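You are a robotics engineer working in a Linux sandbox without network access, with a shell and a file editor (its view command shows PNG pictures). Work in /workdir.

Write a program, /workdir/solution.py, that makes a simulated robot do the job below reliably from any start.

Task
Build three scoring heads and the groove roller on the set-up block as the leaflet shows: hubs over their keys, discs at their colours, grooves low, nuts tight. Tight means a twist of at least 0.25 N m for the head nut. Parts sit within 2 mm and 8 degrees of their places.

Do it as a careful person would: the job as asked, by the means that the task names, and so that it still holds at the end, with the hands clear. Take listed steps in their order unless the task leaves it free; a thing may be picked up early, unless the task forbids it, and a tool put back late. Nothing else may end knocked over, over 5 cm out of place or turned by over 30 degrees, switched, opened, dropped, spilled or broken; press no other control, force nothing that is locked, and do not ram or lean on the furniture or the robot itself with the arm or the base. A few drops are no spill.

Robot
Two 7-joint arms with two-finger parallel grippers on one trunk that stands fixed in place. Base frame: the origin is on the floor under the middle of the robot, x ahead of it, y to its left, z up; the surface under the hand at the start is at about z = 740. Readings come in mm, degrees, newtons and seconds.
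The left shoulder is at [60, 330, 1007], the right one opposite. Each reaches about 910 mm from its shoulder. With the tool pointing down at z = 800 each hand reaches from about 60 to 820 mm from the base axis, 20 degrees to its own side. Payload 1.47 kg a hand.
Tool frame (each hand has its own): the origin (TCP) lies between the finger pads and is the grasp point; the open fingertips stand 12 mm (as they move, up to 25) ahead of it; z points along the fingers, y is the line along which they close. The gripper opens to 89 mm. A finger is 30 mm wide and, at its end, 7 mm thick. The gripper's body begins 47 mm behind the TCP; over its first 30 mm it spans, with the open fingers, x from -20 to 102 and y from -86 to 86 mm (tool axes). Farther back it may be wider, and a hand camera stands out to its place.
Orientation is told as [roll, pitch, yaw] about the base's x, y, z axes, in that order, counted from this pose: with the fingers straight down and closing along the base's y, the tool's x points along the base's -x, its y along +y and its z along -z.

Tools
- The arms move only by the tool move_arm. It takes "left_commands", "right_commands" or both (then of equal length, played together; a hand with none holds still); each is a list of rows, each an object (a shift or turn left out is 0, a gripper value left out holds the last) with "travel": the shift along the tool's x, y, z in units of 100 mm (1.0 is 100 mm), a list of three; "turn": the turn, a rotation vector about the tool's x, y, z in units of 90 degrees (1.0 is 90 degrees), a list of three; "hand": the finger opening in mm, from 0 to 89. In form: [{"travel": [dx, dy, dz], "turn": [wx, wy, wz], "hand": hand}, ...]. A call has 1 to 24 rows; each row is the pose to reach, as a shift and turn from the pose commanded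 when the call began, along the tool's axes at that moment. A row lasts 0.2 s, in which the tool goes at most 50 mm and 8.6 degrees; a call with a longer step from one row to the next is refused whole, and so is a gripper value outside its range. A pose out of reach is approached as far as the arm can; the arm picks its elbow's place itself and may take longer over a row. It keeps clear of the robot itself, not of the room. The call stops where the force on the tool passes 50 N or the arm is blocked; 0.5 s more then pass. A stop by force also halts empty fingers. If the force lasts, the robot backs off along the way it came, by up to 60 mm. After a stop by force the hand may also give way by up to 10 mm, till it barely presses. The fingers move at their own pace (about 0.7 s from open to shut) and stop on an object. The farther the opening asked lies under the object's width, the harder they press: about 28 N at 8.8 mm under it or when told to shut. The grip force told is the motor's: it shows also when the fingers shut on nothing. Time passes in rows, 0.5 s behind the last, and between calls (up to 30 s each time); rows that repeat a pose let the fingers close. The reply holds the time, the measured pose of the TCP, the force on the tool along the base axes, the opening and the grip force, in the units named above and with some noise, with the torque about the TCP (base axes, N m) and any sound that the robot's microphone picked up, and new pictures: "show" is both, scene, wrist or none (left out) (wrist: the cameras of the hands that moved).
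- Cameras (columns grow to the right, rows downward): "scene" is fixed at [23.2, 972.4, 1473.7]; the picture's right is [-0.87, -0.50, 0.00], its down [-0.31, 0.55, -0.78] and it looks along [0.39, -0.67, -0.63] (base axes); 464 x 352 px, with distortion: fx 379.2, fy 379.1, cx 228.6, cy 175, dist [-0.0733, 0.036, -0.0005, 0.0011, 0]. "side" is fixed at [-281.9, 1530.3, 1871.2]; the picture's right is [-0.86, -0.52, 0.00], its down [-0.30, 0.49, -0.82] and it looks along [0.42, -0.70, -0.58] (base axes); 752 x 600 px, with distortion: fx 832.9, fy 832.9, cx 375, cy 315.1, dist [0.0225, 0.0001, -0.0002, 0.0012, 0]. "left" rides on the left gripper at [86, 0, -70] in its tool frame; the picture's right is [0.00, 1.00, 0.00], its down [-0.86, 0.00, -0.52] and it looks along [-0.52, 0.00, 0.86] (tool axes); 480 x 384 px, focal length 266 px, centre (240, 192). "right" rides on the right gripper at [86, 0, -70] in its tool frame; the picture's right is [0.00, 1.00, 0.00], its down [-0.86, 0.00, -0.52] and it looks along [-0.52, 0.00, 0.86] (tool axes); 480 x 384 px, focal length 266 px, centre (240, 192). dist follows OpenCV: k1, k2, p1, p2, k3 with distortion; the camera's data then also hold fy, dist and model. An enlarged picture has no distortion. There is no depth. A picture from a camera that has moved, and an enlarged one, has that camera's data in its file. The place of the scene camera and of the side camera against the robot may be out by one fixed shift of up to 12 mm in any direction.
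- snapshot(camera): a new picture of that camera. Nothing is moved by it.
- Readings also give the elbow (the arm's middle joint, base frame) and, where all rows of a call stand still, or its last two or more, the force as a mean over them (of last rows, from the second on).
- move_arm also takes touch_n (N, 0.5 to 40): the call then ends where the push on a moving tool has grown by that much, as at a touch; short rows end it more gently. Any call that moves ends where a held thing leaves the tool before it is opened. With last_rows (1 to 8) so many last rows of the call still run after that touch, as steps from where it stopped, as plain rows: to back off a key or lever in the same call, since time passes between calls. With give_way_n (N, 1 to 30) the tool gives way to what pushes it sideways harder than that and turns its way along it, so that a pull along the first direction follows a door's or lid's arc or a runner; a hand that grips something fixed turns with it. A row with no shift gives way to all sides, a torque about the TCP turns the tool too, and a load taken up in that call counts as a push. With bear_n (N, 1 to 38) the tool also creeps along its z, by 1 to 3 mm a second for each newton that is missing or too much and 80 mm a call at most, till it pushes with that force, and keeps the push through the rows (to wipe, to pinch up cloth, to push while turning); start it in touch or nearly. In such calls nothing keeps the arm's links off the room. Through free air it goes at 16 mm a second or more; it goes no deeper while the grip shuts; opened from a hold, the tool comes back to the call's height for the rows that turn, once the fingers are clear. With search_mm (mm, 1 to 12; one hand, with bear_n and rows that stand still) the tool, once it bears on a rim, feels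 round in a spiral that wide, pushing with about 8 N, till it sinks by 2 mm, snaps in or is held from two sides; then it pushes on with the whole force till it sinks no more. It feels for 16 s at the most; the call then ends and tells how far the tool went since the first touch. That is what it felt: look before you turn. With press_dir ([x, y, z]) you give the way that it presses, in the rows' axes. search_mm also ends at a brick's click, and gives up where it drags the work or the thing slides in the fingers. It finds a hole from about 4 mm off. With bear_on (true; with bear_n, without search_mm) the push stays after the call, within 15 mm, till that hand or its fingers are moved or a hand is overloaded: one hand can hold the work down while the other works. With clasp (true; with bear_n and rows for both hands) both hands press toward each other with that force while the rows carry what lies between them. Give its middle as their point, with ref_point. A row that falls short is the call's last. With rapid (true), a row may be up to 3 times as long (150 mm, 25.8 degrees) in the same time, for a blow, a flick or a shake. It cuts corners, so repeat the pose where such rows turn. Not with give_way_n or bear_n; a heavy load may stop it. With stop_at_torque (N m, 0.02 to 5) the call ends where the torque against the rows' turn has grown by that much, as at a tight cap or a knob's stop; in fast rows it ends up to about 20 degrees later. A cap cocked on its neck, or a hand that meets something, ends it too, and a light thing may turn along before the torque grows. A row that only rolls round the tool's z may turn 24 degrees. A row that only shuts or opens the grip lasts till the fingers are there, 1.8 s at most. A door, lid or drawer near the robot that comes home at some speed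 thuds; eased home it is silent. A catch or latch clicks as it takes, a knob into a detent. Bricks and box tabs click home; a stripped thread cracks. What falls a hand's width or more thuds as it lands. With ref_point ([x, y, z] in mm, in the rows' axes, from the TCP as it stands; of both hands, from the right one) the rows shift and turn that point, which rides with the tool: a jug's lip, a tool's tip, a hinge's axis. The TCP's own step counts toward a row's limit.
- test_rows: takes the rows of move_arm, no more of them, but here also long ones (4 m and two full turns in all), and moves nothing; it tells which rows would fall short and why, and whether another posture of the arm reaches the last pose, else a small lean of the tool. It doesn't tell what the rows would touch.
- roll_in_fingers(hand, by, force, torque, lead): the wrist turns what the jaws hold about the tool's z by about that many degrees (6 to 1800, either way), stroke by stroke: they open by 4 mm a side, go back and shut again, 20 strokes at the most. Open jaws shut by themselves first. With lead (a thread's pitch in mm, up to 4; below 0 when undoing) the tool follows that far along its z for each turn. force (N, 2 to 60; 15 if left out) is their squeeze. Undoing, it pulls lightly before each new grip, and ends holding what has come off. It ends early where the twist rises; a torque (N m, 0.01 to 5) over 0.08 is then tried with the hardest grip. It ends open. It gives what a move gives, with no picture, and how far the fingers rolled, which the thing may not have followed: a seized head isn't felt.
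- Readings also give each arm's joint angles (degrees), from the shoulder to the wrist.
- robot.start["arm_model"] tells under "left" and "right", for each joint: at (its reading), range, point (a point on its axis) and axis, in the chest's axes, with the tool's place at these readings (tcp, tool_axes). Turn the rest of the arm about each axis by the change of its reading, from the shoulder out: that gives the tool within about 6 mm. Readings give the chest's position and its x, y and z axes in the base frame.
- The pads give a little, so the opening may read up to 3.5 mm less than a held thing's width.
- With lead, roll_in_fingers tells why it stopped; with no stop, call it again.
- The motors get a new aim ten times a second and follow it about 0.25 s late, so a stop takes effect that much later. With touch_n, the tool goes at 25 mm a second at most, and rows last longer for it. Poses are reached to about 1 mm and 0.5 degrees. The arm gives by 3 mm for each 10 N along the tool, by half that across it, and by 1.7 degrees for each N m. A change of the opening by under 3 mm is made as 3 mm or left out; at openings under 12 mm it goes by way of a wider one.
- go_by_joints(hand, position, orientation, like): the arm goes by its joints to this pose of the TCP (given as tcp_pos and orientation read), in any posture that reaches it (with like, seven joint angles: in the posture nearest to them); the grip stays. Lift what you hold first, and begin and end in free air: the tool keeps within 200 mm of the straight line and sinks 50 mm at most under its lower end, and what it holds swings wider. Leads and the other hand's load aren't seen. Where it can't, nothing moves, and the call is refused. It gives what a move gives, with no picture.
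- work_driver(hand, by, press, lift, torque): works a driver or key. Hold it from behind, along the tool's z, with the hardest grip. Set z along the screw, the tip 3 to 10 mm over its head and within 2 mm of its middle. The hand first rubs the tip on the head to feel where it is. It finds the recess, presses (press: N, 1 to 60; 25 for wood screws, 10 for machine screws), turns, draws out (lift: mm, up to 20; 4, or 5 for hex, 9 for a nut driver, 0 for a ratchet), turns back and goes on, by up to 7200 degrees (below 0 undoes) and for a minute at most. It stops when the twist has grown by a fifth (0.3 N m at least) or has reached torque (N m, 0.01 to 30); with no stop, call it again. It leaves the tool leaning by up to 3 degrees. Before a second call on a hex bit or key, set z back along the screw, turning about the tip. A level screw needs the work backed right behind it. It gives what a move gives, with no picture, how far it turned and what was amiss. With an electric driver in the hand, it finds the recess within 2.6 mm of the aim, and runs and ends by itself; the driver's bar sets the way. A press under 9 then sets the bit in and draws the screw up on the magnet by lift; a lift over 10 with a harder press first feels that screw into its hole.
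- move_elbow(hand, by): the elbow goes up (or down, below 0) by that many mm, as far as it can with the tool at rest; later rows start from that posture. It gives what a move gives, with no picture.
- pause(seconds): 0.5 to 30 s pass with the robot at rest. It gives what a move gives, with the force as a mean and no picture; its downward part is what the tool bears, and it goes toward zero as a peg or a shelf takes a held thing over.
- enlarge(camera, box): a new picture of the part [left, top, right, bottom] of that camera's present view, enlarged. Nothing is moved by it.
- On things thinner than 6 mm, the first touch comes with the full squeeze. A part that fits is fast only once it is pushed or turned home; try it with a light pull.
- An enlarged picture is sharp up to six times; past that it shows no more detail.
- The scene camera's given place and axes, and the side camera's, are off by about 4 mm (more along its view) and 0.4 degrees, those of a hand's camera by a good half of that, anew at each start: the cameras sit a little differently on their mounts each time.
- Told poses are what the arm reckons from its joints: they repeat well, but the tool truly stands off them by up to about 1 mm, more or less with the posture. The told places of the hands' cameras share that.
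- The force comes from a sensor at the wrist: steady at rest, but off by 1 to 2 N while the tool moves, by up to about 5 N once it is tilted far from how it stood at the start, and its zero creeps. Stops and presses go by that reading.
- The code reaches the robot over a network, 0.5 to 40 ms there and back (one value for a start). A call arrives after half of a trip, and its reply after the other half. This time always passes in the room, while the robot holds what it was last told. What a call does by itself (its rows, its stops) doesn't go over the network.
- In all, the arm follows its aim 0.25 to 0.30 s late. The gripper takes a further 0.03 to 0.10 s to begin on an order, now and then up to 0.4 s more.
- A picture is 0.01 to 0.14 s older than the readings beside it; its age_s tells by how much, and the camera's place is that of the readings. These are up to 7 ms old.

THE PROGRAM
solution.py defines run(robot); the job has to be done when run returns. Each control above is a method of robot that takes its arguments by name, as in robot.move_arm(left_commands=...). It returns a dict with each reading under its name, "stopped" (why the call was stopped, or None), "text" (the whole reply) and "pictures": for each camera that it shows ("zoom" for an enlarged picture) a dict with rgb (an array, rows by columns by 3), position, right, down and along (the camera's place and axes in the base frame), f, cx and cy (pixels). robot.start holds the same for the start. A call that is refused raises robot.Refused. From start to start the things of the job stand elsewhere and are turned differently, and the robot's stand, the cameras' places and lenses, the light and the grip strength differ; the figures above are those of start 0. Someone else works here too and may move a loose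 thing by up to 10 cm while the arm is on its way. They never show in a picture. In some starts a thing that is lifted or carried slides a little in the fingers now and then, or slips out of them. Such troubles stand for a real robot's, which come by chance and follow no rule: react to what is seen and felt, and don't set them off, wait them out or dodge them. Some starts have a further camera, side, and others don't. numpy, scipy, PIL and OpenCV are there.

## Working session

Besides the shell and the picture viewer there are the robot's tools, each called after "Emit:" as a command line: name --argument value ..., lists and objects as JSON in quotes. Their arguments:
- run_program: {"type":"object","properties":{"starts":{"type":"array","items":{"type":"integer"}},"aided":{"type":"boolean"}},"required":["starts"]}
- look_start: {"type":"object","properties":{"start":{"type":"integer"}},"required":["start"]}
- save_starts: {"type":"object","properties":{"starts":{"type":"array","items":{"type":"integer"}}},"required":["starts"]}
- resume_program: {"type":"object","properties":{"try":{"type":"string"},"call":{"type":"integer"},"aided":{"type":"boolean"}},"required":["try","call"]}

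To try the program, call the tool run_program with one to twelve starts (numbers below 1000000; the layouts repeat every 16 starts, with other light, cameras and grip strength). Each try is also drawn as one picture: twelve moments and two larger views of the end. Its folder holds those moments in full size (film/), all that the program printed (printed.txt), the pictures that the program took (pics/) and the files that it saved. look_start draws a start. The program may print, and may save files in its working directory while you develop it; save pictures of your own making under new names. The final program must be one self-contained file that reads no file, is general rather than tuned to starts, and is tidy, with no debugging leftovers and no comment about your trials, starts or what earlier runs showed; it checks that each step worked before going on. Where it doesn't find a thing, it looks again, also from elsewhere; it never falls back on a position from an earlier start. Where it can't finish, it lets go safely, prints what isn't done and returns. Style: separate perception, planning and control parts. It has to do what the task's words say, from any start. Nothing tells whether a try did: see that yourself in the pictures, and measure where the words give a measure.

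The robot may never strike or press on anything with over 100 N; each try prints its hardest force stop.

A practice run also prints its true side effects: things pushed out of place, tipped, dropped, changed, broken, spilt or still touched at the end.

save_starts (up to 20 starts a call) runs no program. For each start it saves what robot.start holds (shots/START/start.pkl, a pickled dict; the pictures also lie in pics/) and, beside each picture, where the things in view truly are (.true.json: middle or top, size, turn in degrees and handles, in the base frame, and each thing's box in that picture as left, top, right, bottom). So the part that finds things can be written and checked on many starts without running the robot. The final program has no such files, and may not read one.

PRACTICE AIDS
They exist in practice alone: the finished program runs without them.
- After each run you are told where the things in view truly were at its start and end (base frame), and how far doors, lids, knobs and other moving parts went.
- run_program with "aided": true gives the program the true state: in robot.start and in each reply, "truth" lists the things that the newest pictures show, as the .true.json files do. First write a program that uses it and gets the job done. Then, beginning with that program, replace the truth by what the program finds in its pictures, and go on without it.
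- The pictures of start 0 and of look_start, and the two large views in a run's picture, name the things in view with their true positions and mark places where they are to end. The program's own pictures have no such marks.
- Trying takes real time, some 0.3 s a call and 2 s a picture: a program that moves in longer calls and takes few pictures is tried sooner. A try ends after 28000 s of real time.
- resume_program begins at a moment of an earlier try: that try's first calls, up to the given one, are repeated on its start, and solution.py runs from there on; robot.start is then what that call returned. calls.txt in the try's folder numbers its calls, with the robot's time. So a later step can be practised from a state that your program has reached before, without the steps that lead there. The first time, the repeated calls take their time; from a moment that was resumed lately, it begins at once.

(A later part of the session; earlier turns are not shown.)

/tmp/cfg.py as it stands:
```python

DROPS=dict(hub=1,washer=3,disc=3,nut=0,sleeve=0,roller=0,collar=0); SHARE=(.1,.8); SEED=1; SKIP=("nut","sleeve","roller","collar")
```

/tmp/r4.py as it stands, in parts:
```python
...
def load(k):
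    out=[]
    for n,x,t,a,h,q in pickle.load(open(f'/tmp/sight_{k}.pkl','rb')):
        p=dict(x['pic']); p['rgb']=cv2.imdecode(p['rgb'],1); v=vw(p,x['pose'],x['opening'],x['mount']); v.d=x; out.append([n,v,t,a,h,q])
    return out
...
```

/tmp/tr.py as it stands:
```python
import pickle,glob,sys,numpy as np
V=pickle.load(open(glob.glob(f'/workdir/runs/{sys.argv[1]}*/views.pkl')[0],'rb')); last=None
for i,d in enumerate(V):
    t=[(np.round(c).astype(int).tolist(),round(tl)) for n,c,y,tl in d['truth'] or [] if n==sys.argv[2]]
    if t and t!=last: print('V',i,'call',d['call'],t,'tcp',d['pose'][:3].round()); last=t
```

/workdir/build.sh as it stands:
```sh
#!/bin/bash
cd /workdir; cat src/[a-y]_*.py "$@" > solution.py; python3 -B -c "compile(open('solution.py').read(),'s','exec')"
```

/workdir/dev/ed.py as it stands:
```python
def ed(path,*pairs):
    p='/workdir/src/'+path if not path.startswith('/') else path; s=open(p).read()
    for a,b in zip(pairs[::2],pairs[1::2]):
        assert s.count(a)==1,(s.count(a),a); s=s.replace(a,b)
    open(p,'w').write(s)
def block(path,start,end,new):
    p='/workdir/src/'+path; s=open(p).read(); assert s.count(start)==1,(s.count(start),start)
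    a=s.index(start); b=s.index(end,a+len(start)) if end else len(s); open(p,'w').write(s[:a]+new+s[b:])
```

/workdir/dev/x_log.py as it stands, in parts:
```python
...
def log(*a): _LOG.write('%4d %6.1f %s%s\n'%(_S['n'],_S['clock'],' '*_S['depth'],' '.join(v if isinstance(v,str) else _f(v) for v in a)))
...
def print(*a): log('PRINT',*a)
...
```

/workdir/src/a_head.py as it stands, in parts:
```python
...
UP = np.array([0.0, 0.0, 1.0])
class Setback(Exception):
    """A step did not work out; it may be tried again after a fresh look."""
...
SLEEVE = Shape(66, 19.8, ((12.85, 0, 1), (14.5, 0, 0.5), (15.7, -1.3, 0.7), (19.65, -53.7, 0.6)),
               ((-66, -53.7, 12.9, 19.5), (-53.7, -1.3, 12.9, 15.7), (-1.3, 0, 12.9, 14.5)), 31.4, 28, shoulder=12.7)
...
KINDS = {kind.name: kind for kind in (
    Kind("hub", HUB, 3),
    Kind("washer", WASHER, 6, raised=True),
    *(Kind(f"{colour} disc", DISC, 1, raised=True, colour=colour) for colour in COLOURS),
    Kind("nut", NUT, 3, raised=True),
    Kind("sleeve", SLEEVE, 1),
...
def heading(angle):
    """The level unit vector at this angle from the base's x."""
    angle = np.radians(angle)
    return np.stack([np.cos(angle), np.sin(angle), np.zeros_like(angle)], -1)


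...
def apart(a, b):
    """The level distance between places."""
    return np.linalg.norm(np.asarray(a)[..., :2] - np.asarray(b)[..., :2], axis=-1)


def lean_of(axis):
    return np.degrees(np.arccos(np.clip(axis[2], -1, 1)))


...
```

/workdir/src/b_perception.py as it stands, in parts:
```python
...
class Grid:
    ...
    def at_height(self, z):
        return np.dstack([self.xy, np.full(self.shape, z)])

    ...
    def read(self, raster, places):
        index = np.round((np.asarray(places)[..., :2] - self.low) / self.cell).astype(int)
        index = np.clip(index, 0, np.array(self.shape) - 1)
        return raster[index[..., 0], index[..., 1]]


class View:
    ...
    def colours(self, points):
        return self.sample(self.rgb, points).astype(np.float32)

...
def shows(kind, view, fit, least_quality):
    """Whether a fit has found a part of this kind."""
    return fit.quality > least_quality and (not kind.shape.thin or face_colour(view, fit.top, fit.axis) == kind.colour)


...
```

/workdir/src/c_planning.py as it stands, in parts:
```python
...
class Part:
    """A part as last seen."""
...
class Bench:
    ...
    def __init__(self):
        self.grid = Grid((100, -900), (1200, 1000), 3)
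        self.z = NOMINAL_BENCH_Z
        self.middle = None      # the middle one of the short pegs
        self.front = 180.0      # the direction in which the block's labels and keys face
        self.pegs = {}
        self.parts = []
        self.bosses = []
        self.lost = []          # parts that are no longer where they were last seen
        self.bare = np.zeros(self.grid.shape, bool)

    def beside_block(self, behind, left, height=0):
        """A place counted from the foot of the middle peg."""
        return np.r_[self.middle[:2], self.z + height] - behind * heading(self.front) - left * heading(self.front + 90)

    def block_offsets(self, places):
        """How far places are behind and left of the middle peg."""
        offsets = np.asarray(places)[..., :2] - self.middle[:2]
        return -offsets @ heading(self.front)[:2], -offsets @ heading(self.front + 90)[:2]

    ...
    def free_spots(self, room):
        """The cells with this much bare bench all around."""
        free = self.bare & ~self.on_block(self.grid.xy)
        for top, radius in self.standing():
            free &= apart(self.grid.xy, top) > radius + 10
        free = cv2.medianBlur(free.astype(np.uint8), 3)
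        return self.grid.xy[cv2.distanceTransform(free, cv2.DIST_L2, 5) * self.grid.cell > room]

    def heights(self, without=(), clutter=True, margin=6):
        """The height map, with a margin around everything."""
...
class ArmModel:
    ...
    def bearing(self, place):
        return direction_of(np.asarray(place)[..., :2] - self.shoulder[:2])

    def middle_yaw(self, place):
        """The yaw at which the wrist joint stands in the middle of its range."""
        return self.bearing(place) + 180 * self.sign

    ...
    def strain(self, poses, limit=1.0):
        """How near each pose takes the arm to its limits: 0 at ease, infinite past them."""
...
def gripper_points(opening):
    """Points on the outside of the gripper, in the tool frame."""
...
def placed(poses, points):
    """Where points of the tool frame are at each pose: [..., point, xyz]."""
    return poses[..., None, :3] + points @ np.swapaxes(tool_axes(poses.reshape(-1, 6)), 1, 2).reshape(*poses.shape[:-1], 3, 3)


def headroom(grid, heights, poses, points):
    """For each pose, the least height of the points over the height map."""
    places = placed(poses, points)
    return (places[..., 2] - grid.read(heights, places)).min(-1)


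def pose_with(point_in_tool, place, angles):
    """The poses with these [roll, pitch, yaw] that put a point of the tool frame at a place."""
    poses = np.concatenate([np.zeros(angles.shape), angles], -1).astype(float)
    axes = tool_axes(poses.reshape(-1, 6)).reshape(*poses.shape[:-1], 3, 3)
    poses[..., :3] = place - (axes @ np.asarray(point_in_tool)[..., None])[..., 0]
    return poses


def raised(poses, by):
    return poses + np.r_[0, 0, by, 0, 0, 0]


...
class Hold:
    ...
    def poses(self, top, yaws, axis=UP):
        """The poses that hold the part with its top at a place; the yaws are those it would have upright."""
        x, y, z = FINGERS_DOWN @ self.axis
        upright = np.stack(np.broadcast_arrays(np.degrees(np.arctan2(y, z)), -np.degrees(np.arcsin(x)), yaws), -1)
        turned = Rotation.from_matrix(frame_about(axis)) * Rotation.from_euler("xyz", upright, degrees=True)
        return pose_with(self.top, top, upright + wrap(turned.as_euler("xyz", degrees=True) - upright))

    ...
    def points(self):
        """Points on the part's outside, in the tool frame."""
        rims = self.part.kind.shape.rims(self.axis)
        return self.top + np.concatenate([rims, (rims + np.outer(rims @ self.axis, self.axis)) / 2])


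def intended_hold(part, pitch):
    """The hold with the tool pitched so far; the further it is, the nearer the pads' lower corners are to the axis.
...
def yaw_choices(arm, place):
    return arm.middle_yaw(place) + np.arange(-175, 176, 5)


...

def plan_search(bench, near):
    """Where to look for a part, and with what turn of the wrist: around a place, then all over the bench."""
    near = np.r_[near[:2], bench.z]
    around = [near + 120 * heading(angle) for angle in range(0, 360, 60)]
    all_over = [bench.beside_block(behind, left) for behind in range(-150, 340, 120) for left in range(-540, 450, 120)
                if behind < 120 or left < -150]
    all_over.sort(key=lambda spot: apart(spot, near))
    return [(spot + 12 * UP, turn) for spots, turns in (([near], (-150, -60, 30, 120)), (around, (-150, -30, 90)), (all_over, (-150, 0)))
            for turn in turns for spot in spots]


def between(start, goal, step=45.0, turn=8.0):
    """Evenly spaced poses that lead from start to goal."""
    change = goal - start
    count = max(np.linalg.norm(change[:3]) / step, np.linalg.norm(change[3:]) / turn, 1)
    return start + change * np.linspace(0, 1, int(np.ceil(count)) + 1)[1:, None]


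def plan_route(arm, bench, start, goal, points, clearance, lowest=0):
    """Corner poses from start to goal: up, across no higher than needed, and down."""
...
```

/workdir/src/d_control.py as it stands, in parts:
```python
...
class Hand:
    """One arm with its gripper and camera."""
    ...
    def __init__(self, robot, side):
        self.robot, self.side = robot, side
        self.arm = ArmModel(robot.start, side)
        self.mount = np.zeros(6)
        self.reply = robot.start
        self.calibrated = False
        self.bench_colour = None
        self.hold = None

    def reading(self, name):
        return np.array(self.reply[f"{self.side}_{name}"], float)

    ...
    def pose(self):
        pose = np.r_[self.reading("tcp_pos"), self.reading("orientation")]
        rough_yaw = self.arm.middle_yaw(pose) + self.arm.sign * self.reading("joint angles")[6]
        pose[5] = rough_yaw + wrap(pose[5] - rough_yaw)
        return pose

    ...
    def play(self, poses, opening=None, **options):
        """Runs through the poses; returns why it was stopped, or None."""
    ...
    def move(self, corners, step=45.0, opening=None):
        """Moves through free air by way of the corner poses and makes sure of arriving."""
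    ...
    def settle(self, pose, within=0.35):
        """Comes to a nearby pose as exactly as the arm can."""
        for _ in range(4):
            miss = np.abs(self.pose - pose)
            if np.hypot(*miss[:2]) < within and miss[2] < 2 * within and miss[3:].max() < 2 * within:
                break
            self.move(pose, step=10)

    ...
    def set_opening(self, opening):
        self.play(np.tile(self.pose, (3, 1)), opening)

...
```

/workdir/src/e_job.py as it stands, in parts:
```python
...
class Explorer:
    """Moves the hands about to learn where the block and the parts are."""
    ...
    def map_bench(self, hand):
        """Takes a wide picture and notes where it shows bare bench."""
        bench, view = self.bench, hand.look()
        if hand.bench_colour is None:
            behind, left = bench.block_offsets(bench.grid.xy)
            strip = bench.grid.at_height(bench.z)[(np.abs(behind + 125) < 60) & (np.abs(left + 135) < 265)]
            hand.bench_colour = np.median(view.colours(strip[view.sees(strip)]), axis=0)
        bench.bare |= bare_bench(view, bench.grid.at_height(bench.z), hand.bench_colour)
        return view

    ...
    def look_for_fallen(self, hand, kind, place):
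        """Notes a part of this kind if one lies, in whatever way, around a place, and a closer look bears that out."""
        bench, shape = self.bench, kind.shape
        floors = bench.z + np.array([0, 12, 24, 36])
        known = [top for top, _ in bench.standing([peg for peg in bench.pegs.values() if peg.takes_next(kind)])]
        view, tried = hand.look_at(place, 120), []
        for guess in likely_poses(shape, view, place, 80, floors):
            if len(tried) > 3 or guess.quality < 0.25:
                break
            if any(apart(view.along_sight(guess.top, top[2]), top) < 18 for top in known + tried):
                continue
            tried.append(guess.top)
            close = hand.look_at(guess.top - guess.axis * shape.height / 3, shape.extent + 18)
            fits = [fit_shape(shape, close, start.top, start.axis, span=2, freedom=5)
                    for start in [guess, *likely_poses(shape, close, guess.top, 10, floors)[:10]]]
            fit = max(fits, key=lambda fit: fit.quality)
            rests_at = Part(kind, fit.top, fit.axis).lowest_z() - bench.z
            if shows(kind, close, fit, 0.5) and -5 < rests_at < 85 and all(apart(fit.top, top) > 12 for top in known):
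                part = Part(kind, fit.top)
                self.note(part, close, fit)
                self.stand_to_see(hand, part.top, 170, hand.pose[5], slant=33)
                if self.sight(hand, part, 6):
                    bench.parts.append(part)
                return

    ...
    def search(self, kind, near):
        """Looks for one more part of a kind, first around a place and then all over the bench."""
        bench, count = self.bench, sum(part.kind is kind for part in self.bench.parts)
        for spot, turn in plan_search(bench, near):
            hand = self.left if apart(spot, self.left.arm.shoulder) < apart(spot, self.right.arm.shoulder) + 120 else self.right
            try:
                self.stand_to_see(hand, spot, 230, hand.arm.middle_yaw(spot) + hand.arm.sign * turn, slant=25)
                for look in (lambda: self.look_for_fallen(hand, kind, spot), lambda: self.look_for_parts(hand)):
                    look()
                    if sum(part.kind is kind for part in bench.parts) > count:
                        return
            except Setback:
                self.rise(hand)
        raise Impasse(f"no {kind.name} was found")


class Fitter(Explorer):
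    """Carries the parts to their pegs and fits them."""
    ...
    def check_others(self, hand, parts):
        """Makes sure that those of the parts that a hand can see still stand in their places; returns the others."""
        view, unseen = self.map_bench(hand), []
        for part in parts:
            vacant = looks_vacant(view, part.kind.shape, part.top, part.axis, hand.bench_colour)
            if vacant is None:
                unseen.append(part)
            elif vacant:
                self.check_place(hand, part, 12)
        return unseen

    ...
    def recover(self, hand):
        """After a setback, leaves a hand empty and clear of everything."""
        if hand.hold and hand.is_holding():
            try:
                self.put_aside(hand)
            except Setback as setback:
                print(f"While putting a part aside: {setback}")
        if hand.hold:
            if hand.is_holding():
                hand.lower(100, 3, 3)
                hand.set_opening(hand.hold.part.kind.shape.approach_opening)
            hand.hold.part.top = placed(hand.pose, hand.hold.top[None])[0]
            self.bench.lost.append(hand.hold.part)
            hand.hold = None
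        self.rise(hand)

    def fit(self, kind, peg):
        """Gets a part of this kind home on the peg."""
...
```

```bash
cd /workdir; cat > dev/x_tip.py <<'E'


# ---- development harness: tips parts over on purpose to exercise the recovery ----
_D=dict(armed=False,left=dict(TIPS))
_travel=Explorer.travel
def _t(self,hand,goal,opening=None):
    if hand.hold and _D['armed'] and hand is self.left:
        part=hand.hold.part; name=part.kind.name; shape=part.kind.shape
        if _D['left'].get(name,0)>0:
            _D['left'][name]-=1; _D['armed']=False
            spots=self.bench.free_spots(65); spots=spots[(np.abs(apart(spots,hand.arm.shoulder)-470)<130)&(self.bench.block_offsets(spots)[0]<60)]
            spot=np.r_[spots[apart(spots,part.top).argmin()],self.bench.z]; best=None
            rng=np.random.default_rng(int(abs(self.robot.start['left_tcp_pos'][0])*10))
            for yaw in yaw_choices(hand.arm,spot):
                for sg in (1,-1):
                    ang=hand.hold.poses(spot,yaw)[3:]+[0,sg*TILT[name],0]
                    p=pose_with(hand.hold.top-hand.hold.axis*shape.height/2,spot,ang)
                    p[2]+=self.bench.z+3-placed(p,hand.hold.points())[:,2].min()
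                    if headroom(self.bench.grid,self.bench.heights(),p,gripper_points(shape.approach_opening)[40:])<0: continue
                    c=hand.arm.strain(np.array([p,raised(p,60)])).max()+abs(yaw-hand.pose[5])/90+rng.uniform(0,1.5)
                    if best is None or c<best[0]: best=c,p
            p=best[1]; pts=np.vstack([gripper_points(shape.grip_width),hand.hold.points()])
            hand.move(plan_route(hand.arm,self.bench,hand.pose,p,pts,15),step=25)
            hand.set_opening(shape.approach_opening+14); log('DROP',name,p)
            hand.reply=self.robot.pause(seconds=2)
            raise Setback('DROPPED')
    return _travel(self,hand,goal,opening)
Explorer.travel=_t
_fit=Fitter.fit
def _ft(self,kind,peg):
    _D['armed']=True
    if _D['left'].get(kind.name,0)==0: return
    try: _fit(self,kind,peg)
    except Impasse as e: log('PRINT IMPASSE',str(e)); self.bench.lost.clear()
Fitter.fit=_ft
Fitter.inspect=lambda self:[]
_plan_search=plan_search
def plan_search(bench,near): return _plan_search(bench,near)[:22]
E
printf '\nTIPS=dict(hub=0,sleeve=1); TILT=dict(sleeve=48,hub=75,roller=75)\n' > /tmp/cfg.py; ./build.sh dev/x_log.py /tmp/cfg.py dev/x_tip.py && echo ok
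```

```text
ok
```

Emit:
run_program --starts '[0,114,107]' --aided true

```text
start 0: the program ran to its end; ended at 570 s after 248 calls; force stops 0; side effects: none; picture: runs/026_start0/film.png
truly, at the start (base frame, mm): head hub middle [403.0, 60.0, 754.0], turned -109.0 degrees; head washer middle [412.0, 629.0, 759.0], turned -87.0 degrees; yellow head disc middle [613.0, 543.0, 758.0], turned -87.0 degrees; head washer middle [418.0, 531.0, 759.0], turned -87.0 degrees; head hub middle [470.0, -59.0, 754.0], turned 20.0 degrees; head washer middle [423.0, 433.0, 759.0], turned -87.0 degrees; red head disc middle [619.0, 445.0, 758.0], turned -17.0 degrees; head washer middle [510.0, 635.0, 759.0], turned -87.0 degrees; head hub middle [428.0, -138.0, 754.0], turned 105.0 degrees; head washer middle [516.0, 537.0, 759.0], turned -87.0 degrees; blue head disc middle [608.0, 640.0, 758.0], turned 53.0 degrees; head washer middle [521.0, 439.0, 759.0], turned -87.0 degrees; bearing sleeve middle [437.0, 140.0, 773.0], turned -160.0 degrees; groove roller middle [656.0, -142.0, 760.0], turned 128.0 degrees; end collar middle [695.0, -237.0, 746.0], turned -58.0 degrees; head nut middle [563.0, 6.0, 761.0], turned -94.0 degrees
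truly, at the end (base frame, mm): head hub middle [403.0, 60.0, 754.0], turned -109.0 degrees; head washer middle [412.0, 629.0, 759.0], turned -87.0 degrees; yellow head disc middle [613.0, 543.0, 758.0], turned -87.0 degrees; head washer middle [418.0, 531.0, 759.0], turned -87.0 degrees; head hub middle [470.0, -59.0, 754.0], turned 20.0 degrees; head washer middle [423.0, 433.0, 759.0], turned -87.0 degrees; red head disc middle [619.0, 445.0, 758.0], turned -17.0 degrees; head washer middle [510.0, 635.0, 759.0], turned -87.0 degrees; head hub middle [428.0, -138.0, 754.0], turned 105.0 degrees; head washer middle [516.0, 537.0, 759.0], turned -87.0 degrees; blue head disc middle [608.0, 640.0, 758.0], turned 53.0 degrees; head washer middle [521.0, 439.0, 759.0], turned -87.0 degrees; bearing sleeve middle [641.0, 173.0, 787.0], turned -178.0 degrees; groove roller middle [656.0, -142.0, 760.0], turned 128.0 degrees; end collar middle [695.0, -237.0, 746.0], turned -58.0 degrees; head nut middle [563.0, 6.0, 761.0], turned -94.0 degrees

start 114: the program ran to its end; ended at 740 s after 328 calls; force stops 0; side effects: none; picture: runs/026_start114/film.png
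truly, at the start (base frame, mm): head hub middle [471.0, -66.0, 754.0], turned 153.0 degrees; head washer middle [464.0, 493.0, 759.0], turned -90.0 degrees; yellow head disc middle [661.0, 395.0, 758.0], turned -90.0 degrees; head washer middle [465.0, 395.0, 759.0], turned -90.0 degrees; head hub middle [493.0, -205.0, 754.0], turned 134.0 degrees; head washer middle [465.0, 297.0, 759.0], turned -90.0 degrees; red head disc middle [661.0, 297.0, 758.0], turned -20.0 degrees; head washer middle [562.0, 493.0, 759.0], turned -90.0 degrees; head hub middle [557.0, -376.0, 754.0], turned 13.0 degrees; head washer middle [563.0, 395.0, 759.0], turned -90.0 degrees; blue head disc middle [660.0, 493.0, 758.0], turned 50.0 degrees; head washer middle [563.0, 297.0, 759.0], turned -90.0 degrees; bearing sleeve middle [464.0, 13.0, 773.0], turned -136.0 degrees; groove roller middle [873.0, -210.0, 760.0], turned 155.0 degrees; end collar middle [852.0, -341.0, 746.0], turned 92.0 degrees; head nut middle [695.0, -122.0, 761.0], turned -88.0 degrees
truly, at the end (base frame, mm): head hub middle [471.0, -66.0, 754.0], turned 153.0 degrees; head washer middle [464.0, 493.0, 759.0], turned -90.0 degrees; yellow head disc middle [661.0, 395.0, 758.0], turned -90.0 degrees; head washer middle [465.0, 395.0, 759.0], turned -90.0 degrees; head hub middle [493.0, -205.0, 754.0], turned 134.0 degrees; head washer middle [465.0, 297.0, 759.0], turned -90.0 degrees; red head disc middle [661.0, 297.0, 758.0], turned -20.0 degrees; head washer middle [562.0, 493.0, 759.0], turned -90.0 degrees; head hub middle [557.0, -376.0, 754.0], turned 13.0 degrees; head washer middle [563.0, 395.0, 759.0], turned -90.0 degrees; blue head disc middle [660.0, 493.0, 758.0], turned 50.0 degrees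; head washer middle [563.0, 297.0, 759.0], turned -90.0 degrees; bearing sleeve middle [691.0, 23.0, 787.0], turned -77.0 degrees; groove roller middle [873.0, -210.0, 760.0], turned 155.0 degrees; end collar middle [852.0, -341.0, 746.0], turned 92.0 degrees; head nut middle [695.0, -122.0, 761.0], turned -88.0 degrees

start 107: the program ran to its end; ended at 594 s after 257 calls; force stops 0; side effects: none; picture: runs/026_start107/film.png
truly, at the start (base frame, mm): head hub middle [440.0, 221.0, 754.0], turned -18.0 degrees; head washer middle [414.0, 653.0, 759.0], turned -80.0 degrees; yellow head disc middle [624.0, 591.0, 758.0], turned -80.0 degrees; head washer middle [431.0, 556.0, 759.0], turned -80.0 degrees; head hub middle [409.0, 129.0, 754.0], turned 38.0 degrees; head washer middle [449.0, 460.0, 759.0], turned -80.0 degrees; red head disc middle [642.0, 494.0, 758.0], turned -10.0 degrees; head washer middle [510.0, 670.0, 759.0], turned -80.0 degrees; head hub middle [399.0, -177.0, 754.0], turned 65.0 degrees; head washer middle [528.0, 574.0, 759.0], turned -80.0 degrees; blue head disc middle [607.0, 687.0, 758.0], turned 60.0 degrees; head washer middle [545.0, 477.0, 759.0], turned -80.0 degrees; bearing sleeve middle [408.0, -60.0, 773.0], turned 154.0 degrees; groove roller middle [646.0, 54.0, 760.0], turned -95.0 degrees; end collar middle [746.0, -32.0, 746.0], turned 71.0 degrees; head nut middle [554.0, 40.0, 761.0], turned -86.0 degrees
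truly, at the end (base frame, mm): head hub middle [440.0, 221.0, 754.0], turned -18.0 degrees; head washer middle [414.0, 653.0, 759.0], turned -80.0 degrees; yellow head disc middle [624.0, 591.0, 758.0], turned -80.0 degrees; head washer middle [431.0, 556.0, 759.0], turned -80.0 degrees; head hub middle [409.0, 129.0, 754.0], turned 38.0 degrees; head washer middle [449.0, 460.0, 759.0], turned -80.0 degrees; red head disc middle [642.0, 494.0, 758.0], turned -10.0 degrees; head washer middle [510.0, 670.0, 759.0], turned -80.0 degrees; head hub middle [399.0, -177.0, 754.0], turned 65.0 degrees; head washer middle [528.0, 574.0, 759.0], turned -80.0 degrees; blue head disc middle [607.0, 687.0, 758.0], turned 60.0 degrees; head washer middle [545.0, 477.0, 759.0], turned -80.0 degrees; bearing sleeve middle [641.0, 223.0, 787.0], turned 175.0 degrees; groove roller middle [646.0, 54.0, 760.0], turned -95.0 degrees; end collar middle [746.0, -32.0, 746.0], turned 71.0 degrees; head nut middle [554.0, 40.0, 761.0], turned -86.0 degrees
```

```bash
cd /workdir; python3 dev/sum.py 026 | cut -c1-160 | head -60
```

```text
== 026_start0  248  570.0  fits 1
    81 126.2 DROP sleeve [449.0 170.0 800.1 0.0 48.1 30.2]
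    86 133.5 found sleeve V48 fit[411.3 180.5 759.4] ax[-0.827 -0.559 0.062] lean86.4 q0.50 = None 
    98 161.6 PRINT Sleeve for the tall peg: the sleeve is not where it should be
    205 485.1 found sleeve V139 fit[464.3 216.0 753.5] ax[0.833 0.546 -0.086] lean95.0 q0.69 = None 
== 026_start107  257  593.5  fits 1
    83 132.3 DROP sleeve [430.8 -55.4 798.3 0.0 48.3 11.8]
    191 457.6 found sleeve V124 fit[481.6 -64.8 751.3] ax[0.988 0.131 -0.081] lean94.7 q0.68 = None 
== 026_start114  328  739.5  fits 1
    81 130.5 DROP sleeve [471.4 46.6 798.5 0.0 47.8 38.0]
    87 139.1 found sleeve V47 fit[467.4 32.1 758.6] ax[-0.807 -0.587 0.057] lean86.7 q0.51 = None 
    97 165.0 PRINT Sleeve for the tall peg: the sleeve is not where it should be
    101 170.1 found sleeve V54 fit[467.3 32.9 758.3] ax[-0.808 -0.586 0.066] lean86.2 q0.53 = None 
    111 195.3 PRINT Sleeve for the tall peg: the sleeve is not where it should be
    121 221.6 found sleeve V66 fit[465.8 34.5 759.2] ax[-0.823 -0.566 0.059] lean86.6 q0.52 = None 
    131 244.2 PRINT Sleeve for the tall peg: the sleeve is not where it should be
    135 249.3 found sleeve V73 fit[467.6 33.6 758.0] ax[-0.815 -0.575 0.066] lean86.2 q0.51 = None 
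    145 272.4 PRINT Sleeve for the tall peg: the sleeve is not where it should be
    149 277.4 found sleeve V80 fit[466.9 33.7 758.6] ax[-0.814 -0.578 0.065] lean86.3 q0.52 = None 
    159 300.2 PRINT Sleeve for the tall peg: the sleeve is not where it should be
    163 305.3 found sleeve V87 fit[466.8 33.5 759.0] ax[-0.813 -0.579 0.062] lean86.4 q0.50 = None 
    173 328.4 PRINT Sleeve for the tall peg: the sleeve is not where it should be
    283 653.9 found sleeve V179 fit[517.6 70.4 750.8] ax[0.816 0.572 -0.078] lean94.5 q0.77 = None 
```

```bash
cd /workdir; python3 - <<'E'
exec(open('dev/ed.py').read())
block('c_planning.py','def plan_search(','def between(','''def plan_search(bench, near):
    """Where to look for a part, around a place and then all over the bench: (spot, turn of the wrist, slant).

    Steep looks find what stands or lies flat; slanting ones, from all sides, find the top of what has toppled.
    """
    near = np.r_[near[:2], bench.z]
    around = [near + 120 * heading(angle) for angle in range(0, 360, 60)]
    all_over = [bench.beside_block(behind, left) for behind in range(-150, 340, 120) for left in range(-540, 450, 120)
                if behind < 120 or left < -150]
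    all_over.sort(key=lambda spot: apart(spot, near))
    steep, slanting = [(-150, 25)], [(turn, 42) for turn in (-60, 30, 120, -150)]
    rounds = ([near], steep + slanting), (around, steep + slanting), (all_over, steep + slanting[1::2])
    return [(spot + 12 * UP, turn, slant) for spots, looks in rounds for turn, slant in looks for spot in spots]


''')
ed('e_job.py','''        for spot, turn in plan_search(bench, near):''','''        for spot, turn, slant in plan_search(bench, near):''',
'''hand.arm.middle_yaw(spot) + hand.arm.sign * turn, slant=25)''','''hand.arm.middle_yaw(spot) + hand.arm.sign * turn, slant)''',
'''            if shows(kind, close, fit, 0.5) and -5 < rests_at < 85 and all(apart(fit.top, top) > 12 for top in known):
''','''            clear = shows(kind, close, fit, 0.6 if shape is SLEEVE or lean_of(fit.axis) > 45 else 0.5)
            if clear and -5 < rests_at < 85 and all(apart(fit.top, top) > 12 for top in known):
''')
E
sed -i 's/\[:22\]/[:35]/' dev/x_tip.py
printf '\nTIPS=dict(hub=1,sleeve=1,roller=1); TILT=dict(sleeve=48,hub=72,roller=68)\n' > /tmp/cfg.py; ./build.sh dev/x_log.py /tmp/cfg.py dev/x_tip.py && echo ok
```

```text
ok
```

Emit:
run_program --starts '[114,107]' --aided true

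```text
start 114: the program ran to its end; ended at 1194 s after 483 calls; force stops 0; side effects: none; picture: runs/027_start114/film.png
truly, at the start (base frame, mm): head hub middle [471.0, -66.0, 754.0], turned 153.0 degrees; head washer middle [464.0, 493.0, 759.0], turned -90.0 degrees; yellow head disc middle [661.0, 395.0, 758.0], turned -90.0 degrees; head washer middle [465.0, 395.0, 759.0], turned -90.0 degrees; head hub middle [493.0, -205.0, 754.0], turned 134.0 degrees; head washer middle [465.0, 297.0, 759.0], turned -90.0 degrees; red head disc middle [661.0, 297.0, 758.0], turned -20.0 degrees; head washer middle [562.0, 493.0, 759.0], turned -90.0 degrees; head hub middle [557.0, -376.0, 754.0], turned 13.0 degrees; head washer middle [563.0, 395.0, 759.0], turned -90.0 degrees; blue head disc middle [660.0, 493.0, 758.0], turned 50.0 degrees; head washer middle [563.0, 297.0, 759.0], turned -90.0 degrees; bearing sleeve middle [464.0, 13.0, 773.0], turned -136.0 degrees; groove roller middle [873.0, -210.0, 760.0], turned 155.0 degrees; end collar middle [852.0, -341.0, 746.0], turned 92.0 degrees; head nut middle [695.0, -122.0, 761.0], turned -88.0 degrees
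truly, at the end (base frame, mm):

start 107: the program ran to its end; ended at 602 s after 281 calls; force stops 0; side effects: none; picture: runs/027_start107/film.png
truly, at the start (base frame, mm): head hub middle [440.0, 221.0, 754.0], turned -18.0 degrees; head washer middle [414.0, 653.0, 759.0], turned -80.0 degrees; yellow head disc middle [624.0, 591.0, 758.0], turned -80.0 degrees; head washer middle [431.0, 556.0, 759.0], turned -80.0 degrees; head hub middle [409.0, 129.0, 754.0], turned 38.0 degrees; head washer middle [449.0, 460.0, 759.0], turned -80.0 degrees; red head disc middle [642.0, 494.0, 758.0], turned -10.0 degrees; head washer middle [510.0, 670.0, 759.0], turned -80.0 degrees; head hub middle [399.0, -177.0, 754.0], turned 65.0 degrees; head washer middle [528.0, 574.0, 759.0], turned -80.0 degrees; blue head disc middle [607.0, 687.0, 758.0], turned 60.0 degrees; head washer middle [545.0, 477.0, 759.0], turned -80.0 degrees; bearing sleeve middle [408.0, -60.0, 773.0], turned 154.0 degrees; groove roller middle [646.0, 54.0, 760.0], turned -95.0 degrees; end collar middle [746.0, -32.0, 746.0], turned 71.0 degrees; head nut middle [554.0, 40.0, 761.0], turned -86.0 degrees
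truly, at the end (base frame, mm): head hub middle [547.0, 364.0, 768.0], turned -90.0 degrees; head washer middle [414.0, 653.0, 759.0], turned -80.0 degrees; yellow head disc middle [624.0, 591.0, 758.0], turned -80.0 degrees; head washer middle [431.0, 556.0, 759.0], turned -80.0 degrees; head hub middle [409.0, 129.0, 754.0], turned 38.0 degrees; head washer middle [449.0, 460.0, 759.0], turned -80.0 degrees; red head disc middle [642.0, 494.0, 758.0], turned -10.0 degrees; head washer middle [510.0, 670.0, 759.0], turned -80.0 degrees; head hub middle [399.0, -177.0, 754.0], turned 65.0 degrees; head washer middle [528.0, 574.0, 759.0], turned -80.0 degrees; blue head disc middle [607.0, 687.0, 758.0], turned 60.0 degrees; head washer middle [545.0, 477.0, 759.0], turned -80.0 degrees; bearing sleeve middle [641.0, 223.0, 787.0], turned 168.0 degrees; groove roller middle [641.0, 223.0, 787.0], turned -49.0 degrees; end collar middle [746.0, -32.0, 746.0], turned 71.0 degrees; head nut middle [554.0, 40.0, 761.0], turned -86.0 degrees
```

```bash
cd /workdir; python3 dev/sum.py 027 | cut -c1-160 | head -60
```

```text
== 027_start107  281  602.3  fits 3
    82 128.9 DROP hub [437.9 249.1 778.7 0.0 72.0 69.6]
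    87 137.4 found hub V46 fit[417.4 199.6 767.2] ax[-0.001 -0.001 1.000] lean0.1 q0.71 = None 
    125 225.9 DROP sleeve [430.4 -55.5 799.8 0.0 48.0 11.8]
    142 270.1 found sleeve V69 fit[492.3 -60.4 753.0] ax[0.992 0.096 -0.085] lean94.9 q0.72 = None 
    219 447.4 DROP roller [471.3 7.1 784.0 0.0 67.8 40.7]
    234 504.3 found roller V105 fit[489.6 16.1 772.6] ax[0.748 0.664 0.001] lean89.9 q0.79 = None 
    253  552.9 hold#1 roller V112 moved [1.0, 3.1, 0.4] lean 0.4 q 0.20
== 027_start114  483 1193.6  fits 3
    75 93.7 PRINT Hub for the yellow peg: the sleeve is not where it should be
    102 178.8 DROP hub [483.0 -46.1 777.1 0.0 72.0 61.1]
    108 188.7 found hub V57 fit[457.6 -94.5 766.2] ax[-0.001 -0.005 1.000] lean0.3 q0.70 = None 
    125  224.2 hold#1 hub V64 moved [-1.1, 0.3, -5.2] lean 0.5 q 0.78
    140 267.6 DROP sleeve [485.2 97.7 798.7 0.0 48.0 19.2]
    159 323.1 found sleeve V82 fit[533.7 127.0 752.3] ax[0.960 0.273 -0.069] lean94.0 q0.74 = None 
    166 345.2 PRINT Sleeve for the tall peg: the fingers met something beside the sleeve
    172 355.1 PRINT Sleeve for the tall peg: the fingers met something beside the sleeve
    178 364.8 PRINT Sleeve for the tall peg: the fingers met something beside the sleeve
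    199 410.1 PRINT Sleeve for the tall peg: the fingers met something beside the sleeve
    279 583.5 DROP roller [494.3 -82.5 783.9 0.0 67.8 45.5]
    293 622.6 found roller V126 fit[476.7 -96.5 779.3] ax[-0.002 0.002 1.000] lean0.2 q0.50 = None 
    481 1182.3 PRINT IMPASSE no roller was found
```

View /workdir/runs/027_start114/film.png

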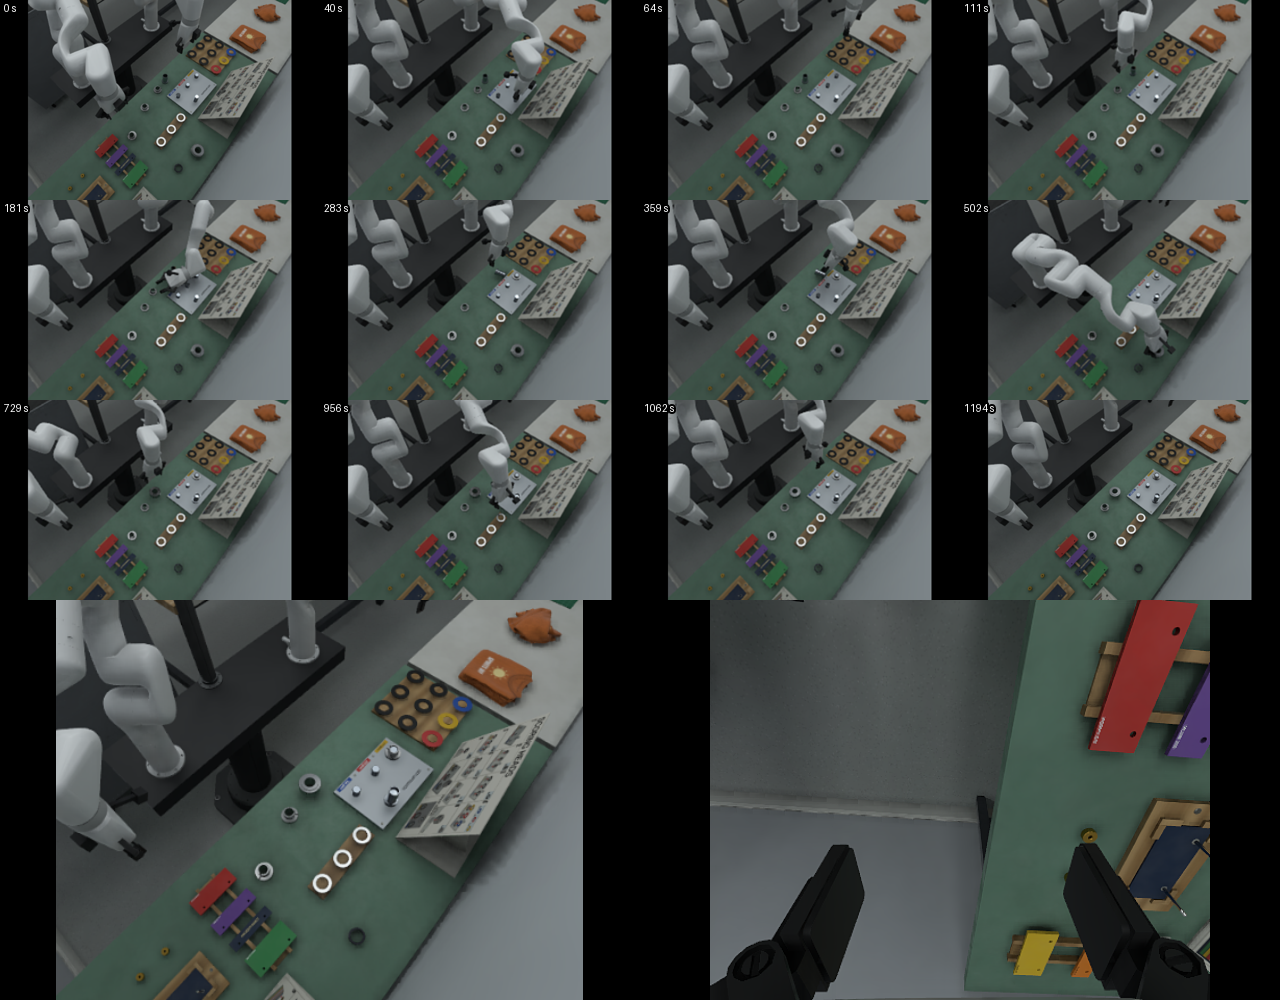

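```bash
cd /workdir; python3 /tmp/tr.py 027_start114 roller 2>&1 | tail -8 | cut -c1-150; awk '$1>=279 && $1<=300' runs/027_start114/log.txt | sed 's/  */ /g' | cut -c1-170 | head -24; tail -12 runs/027_start114/log.txt | sed 's/  */ /g' | cut -c1-170; awk '$1>=70 && $1<=100' runs/027_start114/log.txt | sed 's/  */ /g' | grep "PRINT\|identify\|note\|check_o" | cut -c1-170
```

```text
V 1 call 2 [([873, -210, 760], 0)] tcp [485.  78. 962.]
V 113 call 259 [([552, -122, 771], 1)] tcp [ 552. -121.  787.]
V 114 call 264 [([553, -122, 760], 0)] tcp [ 553. -122.  826.]
V 119 call 284 [([483, -94, 768], 175)] tcp [489. -74. 890.]
 279 583.5 set_opening left 92.60 = None pose[494.4 -82.5 787.3 -0.1 67.6 45.2] F[-0.2 1.9 0.5] M0.20 open88.8
 279 583.5 DROP roller [494.3 -82.5 783.9 0.0 67.8 45.5]
 280 586.0 !slide_on Setback('DROPPED')
 280 586.0 PRINT Roller for the tall peg: DROPPED
 280 586.0 >recover left
 281 587.5 >recover right
 281 587.5 >search roller [500.0 -76.7 789.7]
 282 588.9 ~move_elbow left hand out of reach, approached as far as the arm can: row 1
 283 592.6 >look_for_fallen left roller [500.0 -76.7 751.0]
 287 592.6 >look_for_parts left
 289 592.6 identify V124 [477.7 -97.1 779.0] [739.0 756.0] = None 
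 290 618.9 ~move_elbow left hand out of reach, approached as far as the arm can: row 1
 291 622.6 >look_for_fallen left roller [500.0 -76.7 751.0]
 293 622.6 note roller[476.7 -96.5 779.3] V126 fit[476.7 -96.5 779.3] ax[-0.002 0.002 1.000] lean0.2 q0.50 = None 
 294 638.5 ~move_elbow left hand out of reach, approached as far as the arm can: row 1
 296 640.2 fit_leaning roller V127 [476.7 -96.3 779.0] [0.000 0.000 1.000] 6 = fit[476.7 -96.6 779.0] lean0.0 q0.40 
 296 640.2 >look_for_parts left
 298 640.2 identify V129 [477.4 -95.6 779.0] [739.0 756.0] = None 
 299 642.1 ~move_elbow left hand out of reach, approached as far as the arm can: row 1
 300 645.9 >look_for_fallen left roller [500.0 -76.7 751.0]
 474 1172.2 >look_for_fallen right roller [440.0 -180.6 751.0]
 475 1172.2 >look_for_parts right
 477 1180.3 ~move_elbow right hand out of reach, approached as far as the arm can: row 1
 478 1182.3 >look_for_fallen right roller [560.0 -180.6 751.0]
 479 1182.3 >look_for_parts right
 481 1182.3 identify V236 [477.0 -97.2 779.0] [739.0 756.0] = None 
 481 1182.3 !search Impasse('no roller was found')
 481 1182.3 !fit Impasse('no roller was found')
 481 1182.3 PRINT IMPASSE no roller was found
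 481 1182.3 >recover right
 483 1193.6 >recover left
 483 1193.6 end
 71 90.9 check_others left (sleeve[462.8 14.1 805.0], hub[493.3 -205.2 767.0] key44) = () 
 73 93.7 note hub[470.0 -65.1 767.0] key62 V43 fit[470.1 -66.0 766.5] lean0.0 q0.73 = None 
 75 93.7 !check_others left (sleeve[462.8 14.1 805.0], hub[470.2 -65.6 767.0] key62, hub[493.3 -205.2 767.0] key44) Setback('the sleeve is not where it should be')
 75 93.7 PRINT Hub for the yellow peg: the sleeve is not where it should be
 83 104.3 identify V50 [463.5 92.1 805.0] [739.0 756.0] = (sleeve, fit[463.8 91.7 804.6] lean0.0 q0.87) 
 83 104.3 note sleeve[463.8 91.7 804.6] V50 fit[463.8 91.7 804.6] lean0.0 q0.87 = None 
 87 129.4 check_others left (hub[493.3 -205.2 767.0] key44, sleeve[463.5 91.5 805.0]) = (sleeve[463.5 91.5 805.0]) 
 89 132.6 check_others left (sleeve[463.5 91.5 805.0]) = () 
 91 135.6 note hub[470.2 -65.6 767.0] key62 V53 fit[470.3 -66.1 766.6] lean0.0 q0.74 = None 
 92 135.6 check_others left (hub[470.4 -65.8 767.0] key62, hub[493.3 -205.2 767.0] key44, sleeve[463.5 91.5 805.0]) = (hub[493.3 -205.2 767.0] key44, sleeve[463.5 91.5 80
 96 140.1 note hub[470.4 -65.8 767.0] key62 V55 fit[469.7 -65.8 766.5] lean0.0 q0.78 = None 
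```

```bash
cd /workdir; python3 - <<'E'
exec(open('dev/ed.py').read())
ed('e_job.py','''            clear = shows(kind, close, fit, 0.6 if shape is SLEEVE or lean_of(fit.axis) > 45 else 0.5)
''','''            clear = shows(kind, close, fit, 0.5 if shape.thin else 0.6)
''',
'''        if hand.bench_colour is None:
''','''        if hand.side not in bench.colours:
''',
'''            hand.bench_colour = np.median(''','''            bench.colours[hand.side] = np.median(''',
'''bench.grid.at_height(bench.z), hand.bench_colour)''','''bench.grid.at_height(bench.z), bench.colours[hand.side])''',
'''part.top, part.axis, hand.bench_colour)''','''part.top, part.axis, self.bench.colours[hand.side])''',
'''            except Setback as setback:
                print(f"{kind.name.capitalize()}''','''            except (Setback, self.robot.Refused) as setback:
                print(f"{kind.name.capitalize()}''')
ed('d_control.py','''        self.bench_colour = None
''','')
ed('c_planning.py','''        self.bare = np.zeros(self.grid.shape, bool)
''','''        self.colours = {}       # of the bench's top, as each hand's camera shows it
        self.bare = np.zeros(self.grid.shape, bool)
''')
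E
cat > /tmp/x_twist.py <<'E'


import pickle
def run(robot):
    out=open('log.txt','w',buffering=1)
    class R: pass
    r=R(); r.start=dict(pickle.load(open('/workdir/shots/1/start.pkl','rb'))); r.move_arm=robot.move_arm
    h=Hand(r,'left'); h.reply=robot.pause(seconds=0.5)
    for y in (264,170,76):
        top=np.array([647.,y,781.]); hold=intended_hold(Part(KINDS['nut'],top,on_boss=True),0)
        p=hold.poses(top,h.arm.bearing(top)+115)
        h.move([np.r_[h.pose[:2],900,h.pose[3:]],raised(p,100),raised(p,15)],opening=63); h.settle(raised(p,.5)); h.set_opening(0)
        def nut():
            T=robot.snapshot(camera='left')['truth']
            return [(t['centre'][2],t['yaw']) for t in T if t['name']=='head nut' and abs(t['centre'][1]-y)<5]
        h.reply=robot.pause(seconds=1); m0=h.reading('moment')[2]; base=h.pose
        out.write(f'nut at y {y}: open {h.opening} truth {nut()}\n')
        for a in (.4,.8,1.2,1.6,2,2.5,3,4,5,7,9):
            h.play(np.tile(base-[0,0,0,0,0,a],(3,1))); m=h.reading('moment')[2]-m0
            out.write('   asked %.1f turned %.1f twist %.2f truth %s\n'%(a,base[5]-h.pose[5],m,nut()))
            if abs(m)>.5: break
        h.set_opening(63); h.move(raised(h.pose,60))
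E
./build.sh /tmp/x_twist.py; ls shots | tr '\n' ' '; tail -2 runs/025_start113/calls.txt
```

```text
0 1 10 11 12 13 14 15 2 3 4 5 6 7 8 9 591 1252.8 s enlarge
592 1256.5 s move_arm
```

Emit:
resume_program --try "025_start113" --call 592 --aided true

```text
start 113: the program ran to its end; ended at 1327 s after 93 calls; force stops 0; side effects: none; picture: runs/028_start113/film.png
truly, at the start (base frame, mm): head hub middle [533.0, -4.0, 754.0], turned -87.0 degrees; head washer middle [536.0, 592.0, 759.0], turned -91.0 degrees; yellow head disc middle [730.0, 492.0, 758.0], turned -91.0 degrees; head washer middle [534.0, 494.0, 759.0], turned -91.0 degrees; head hub middle [553.0, -144.0, 754.0], turned -159.0 degrees; head washer middle [533.0, 396.0, 759.0], turned -91.0 degrees; red head disc middle [729.0, 394.0, 758.0], turned -21.0 degrees; head washer middle [634.0, 591.0, 759.0], turned -91.0 degrees; head hub middle [528.0, -232.0, 754.0], turned -70.0 degrees; head washer middle [632.0, 493.0, 759.0], turned -91.0 degrees; blue head disc middle [732.0, 590.0, 758.0], turned 49.0 degrees; head washer middle [631.0, 395.0, 759.0], turned -91.0 degrees; bearing sleeve middle [538.0, 113.0, 773.0], turned 39.0 degrees; groove roller middle [742.0, -158.0, 760.0], turned -75.0 degrees; end collar middle [861.0, -213.0, 746.0], turned -82.0 degrees; head nut middle [645.0, -42.0, 761.0], turned -90.0 degrees
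truly, at the end (base frame, mm): head hub middle [647.0, 264.0, 768.0], turned -95.0 degrees; head washer middle [647.0, 76.0, 771.0], turned -147.0 degrees; yellow head disc middle [647.0, 264.0, 768.0], turned -115.0 degrees; head washer middle [647.0, 264.0, 771.0], turned -122.0 degrees; head hub middle [647.0, 170.0, 768.0], turned -95.0 degrees; head washer middle [647.0, 170.0, 765.0], turned -126.0 degrees; red head disc middle [647.0, 170.0, 768.0], turned -47.0 degrees; head washer middle [647.0, 170.0, 771.0], turned -137.0 degrees; head hub middle [647.0, 76.0, 768.0], turned -95.0 degrees; head washer middle [647.0, 75.0, 765.0], turned -132.0 degrees; blue head disc middle [647.0, 76.0, 768.0], turned 2.0 degrees; head washer middle [647.0, 264.0, 765.0], turned -111.0 degrees; bearing sleeve middle [741.0, 123.0, 787.0], turned 42.0 degrees; groove roller middle [741.0, 123.0, 787.0], turned -75.0 degrees; end collar middle [741.0, 123.0, 813.0], turned -81.0 degrees; head nut middle [647.0, 264.0, 777.0], turned -104.0 degrees
```

```bash
cd /workdir; cat runs/028*/log.txt
```

```text
nut at y 264: open 50.9 truth [(777.0, -101.0)]
   asked 0.4 turned 0.5 twist 0.00 truth [(777.0, -101.0)]
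   asked 0.8 turned 0.5 twist 0.01 truth [(777.0, -101.0)]
   asked 1.2 turned 1.4 twist -0.01 truth [(777.0, -102.0)]
   asked 1.6 turned 1.4 twist 0.01 truth [(777.0, -102.0)]
   asked 2.0 turned 2.1 twist 0.00 truth [(777.0, -103.0)]
   asked 2.5 turned 2.6 twist -0.02 truth [(777.0, -103.0)]
   asked 3.0 turned 3.1 twist 0.02 truth [(777.0, -104.0)]
   asked 4.0 turned 3.7 twist 0.11 truth [(777.0, -104.0)]
   asked 5.0 turned 4.6 twist 0.31 truth [(777.0, -105.0)]
   asked 7.0 turned 7.1 twist 0.18 truth [(777.0, -105.0)]
   asked 9.0 turned 8.8 twist 0.30 truth [(777.0, -105.0)]
nut at y 170: open 50.4 truth []
   asked 0.4 turned 0.5 twist 0.00 truth []
   asked 0.8 turned 0.5 twist 0.00 truth []
   asked 1.2 turned 1.3 twist 0.02 truth []
   asked 1.6 turned 1.6 twist 0.11 truth []
   asked 2.0 turned 2.0 twist 0.13 truth []
   asked 2.5 turned 2.3 twist 0.15 truth []
   asked 3.0 turned 2.9 twist 0.29 truth []
   asked 4.0 turned 3.9 twist 0.34 truth []
   asked 5.0 turned 4.9 twist 0.39 truth []
   asked 7.0 turned 6.9 twist 0.45 truth []
   asked 9.0 turned 8.7 twist 0.50 truth []
nut at y 76: open 50.9 truth []
   asked 0.4 turned 0.5 twist 0.02 truth []
   asked 0.8 turned 0.9 twist 0.01 truth []
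   asked 1.2 turned 0.9 twist 0.01 truth []
   asked 1.6 turned 1.6 twist -0.01 truth []
   asked 2.0 turned 2.1 twist 0.03 truth []
   asked 2.5 turned 2.3 twist 0.12 truth []
   asked 3.0 turned 2.8 twist 0.27 truth []
   asked 4.0 turned 3.8 twist 0.35 truth []
   asked 5.0 turned 5.0 twist 0.37 truth []
   asked 7.0 turned 7.0 twist 0.31 truth []
   asked 9.0 turned 9.3 twist 0.20 truth []
```

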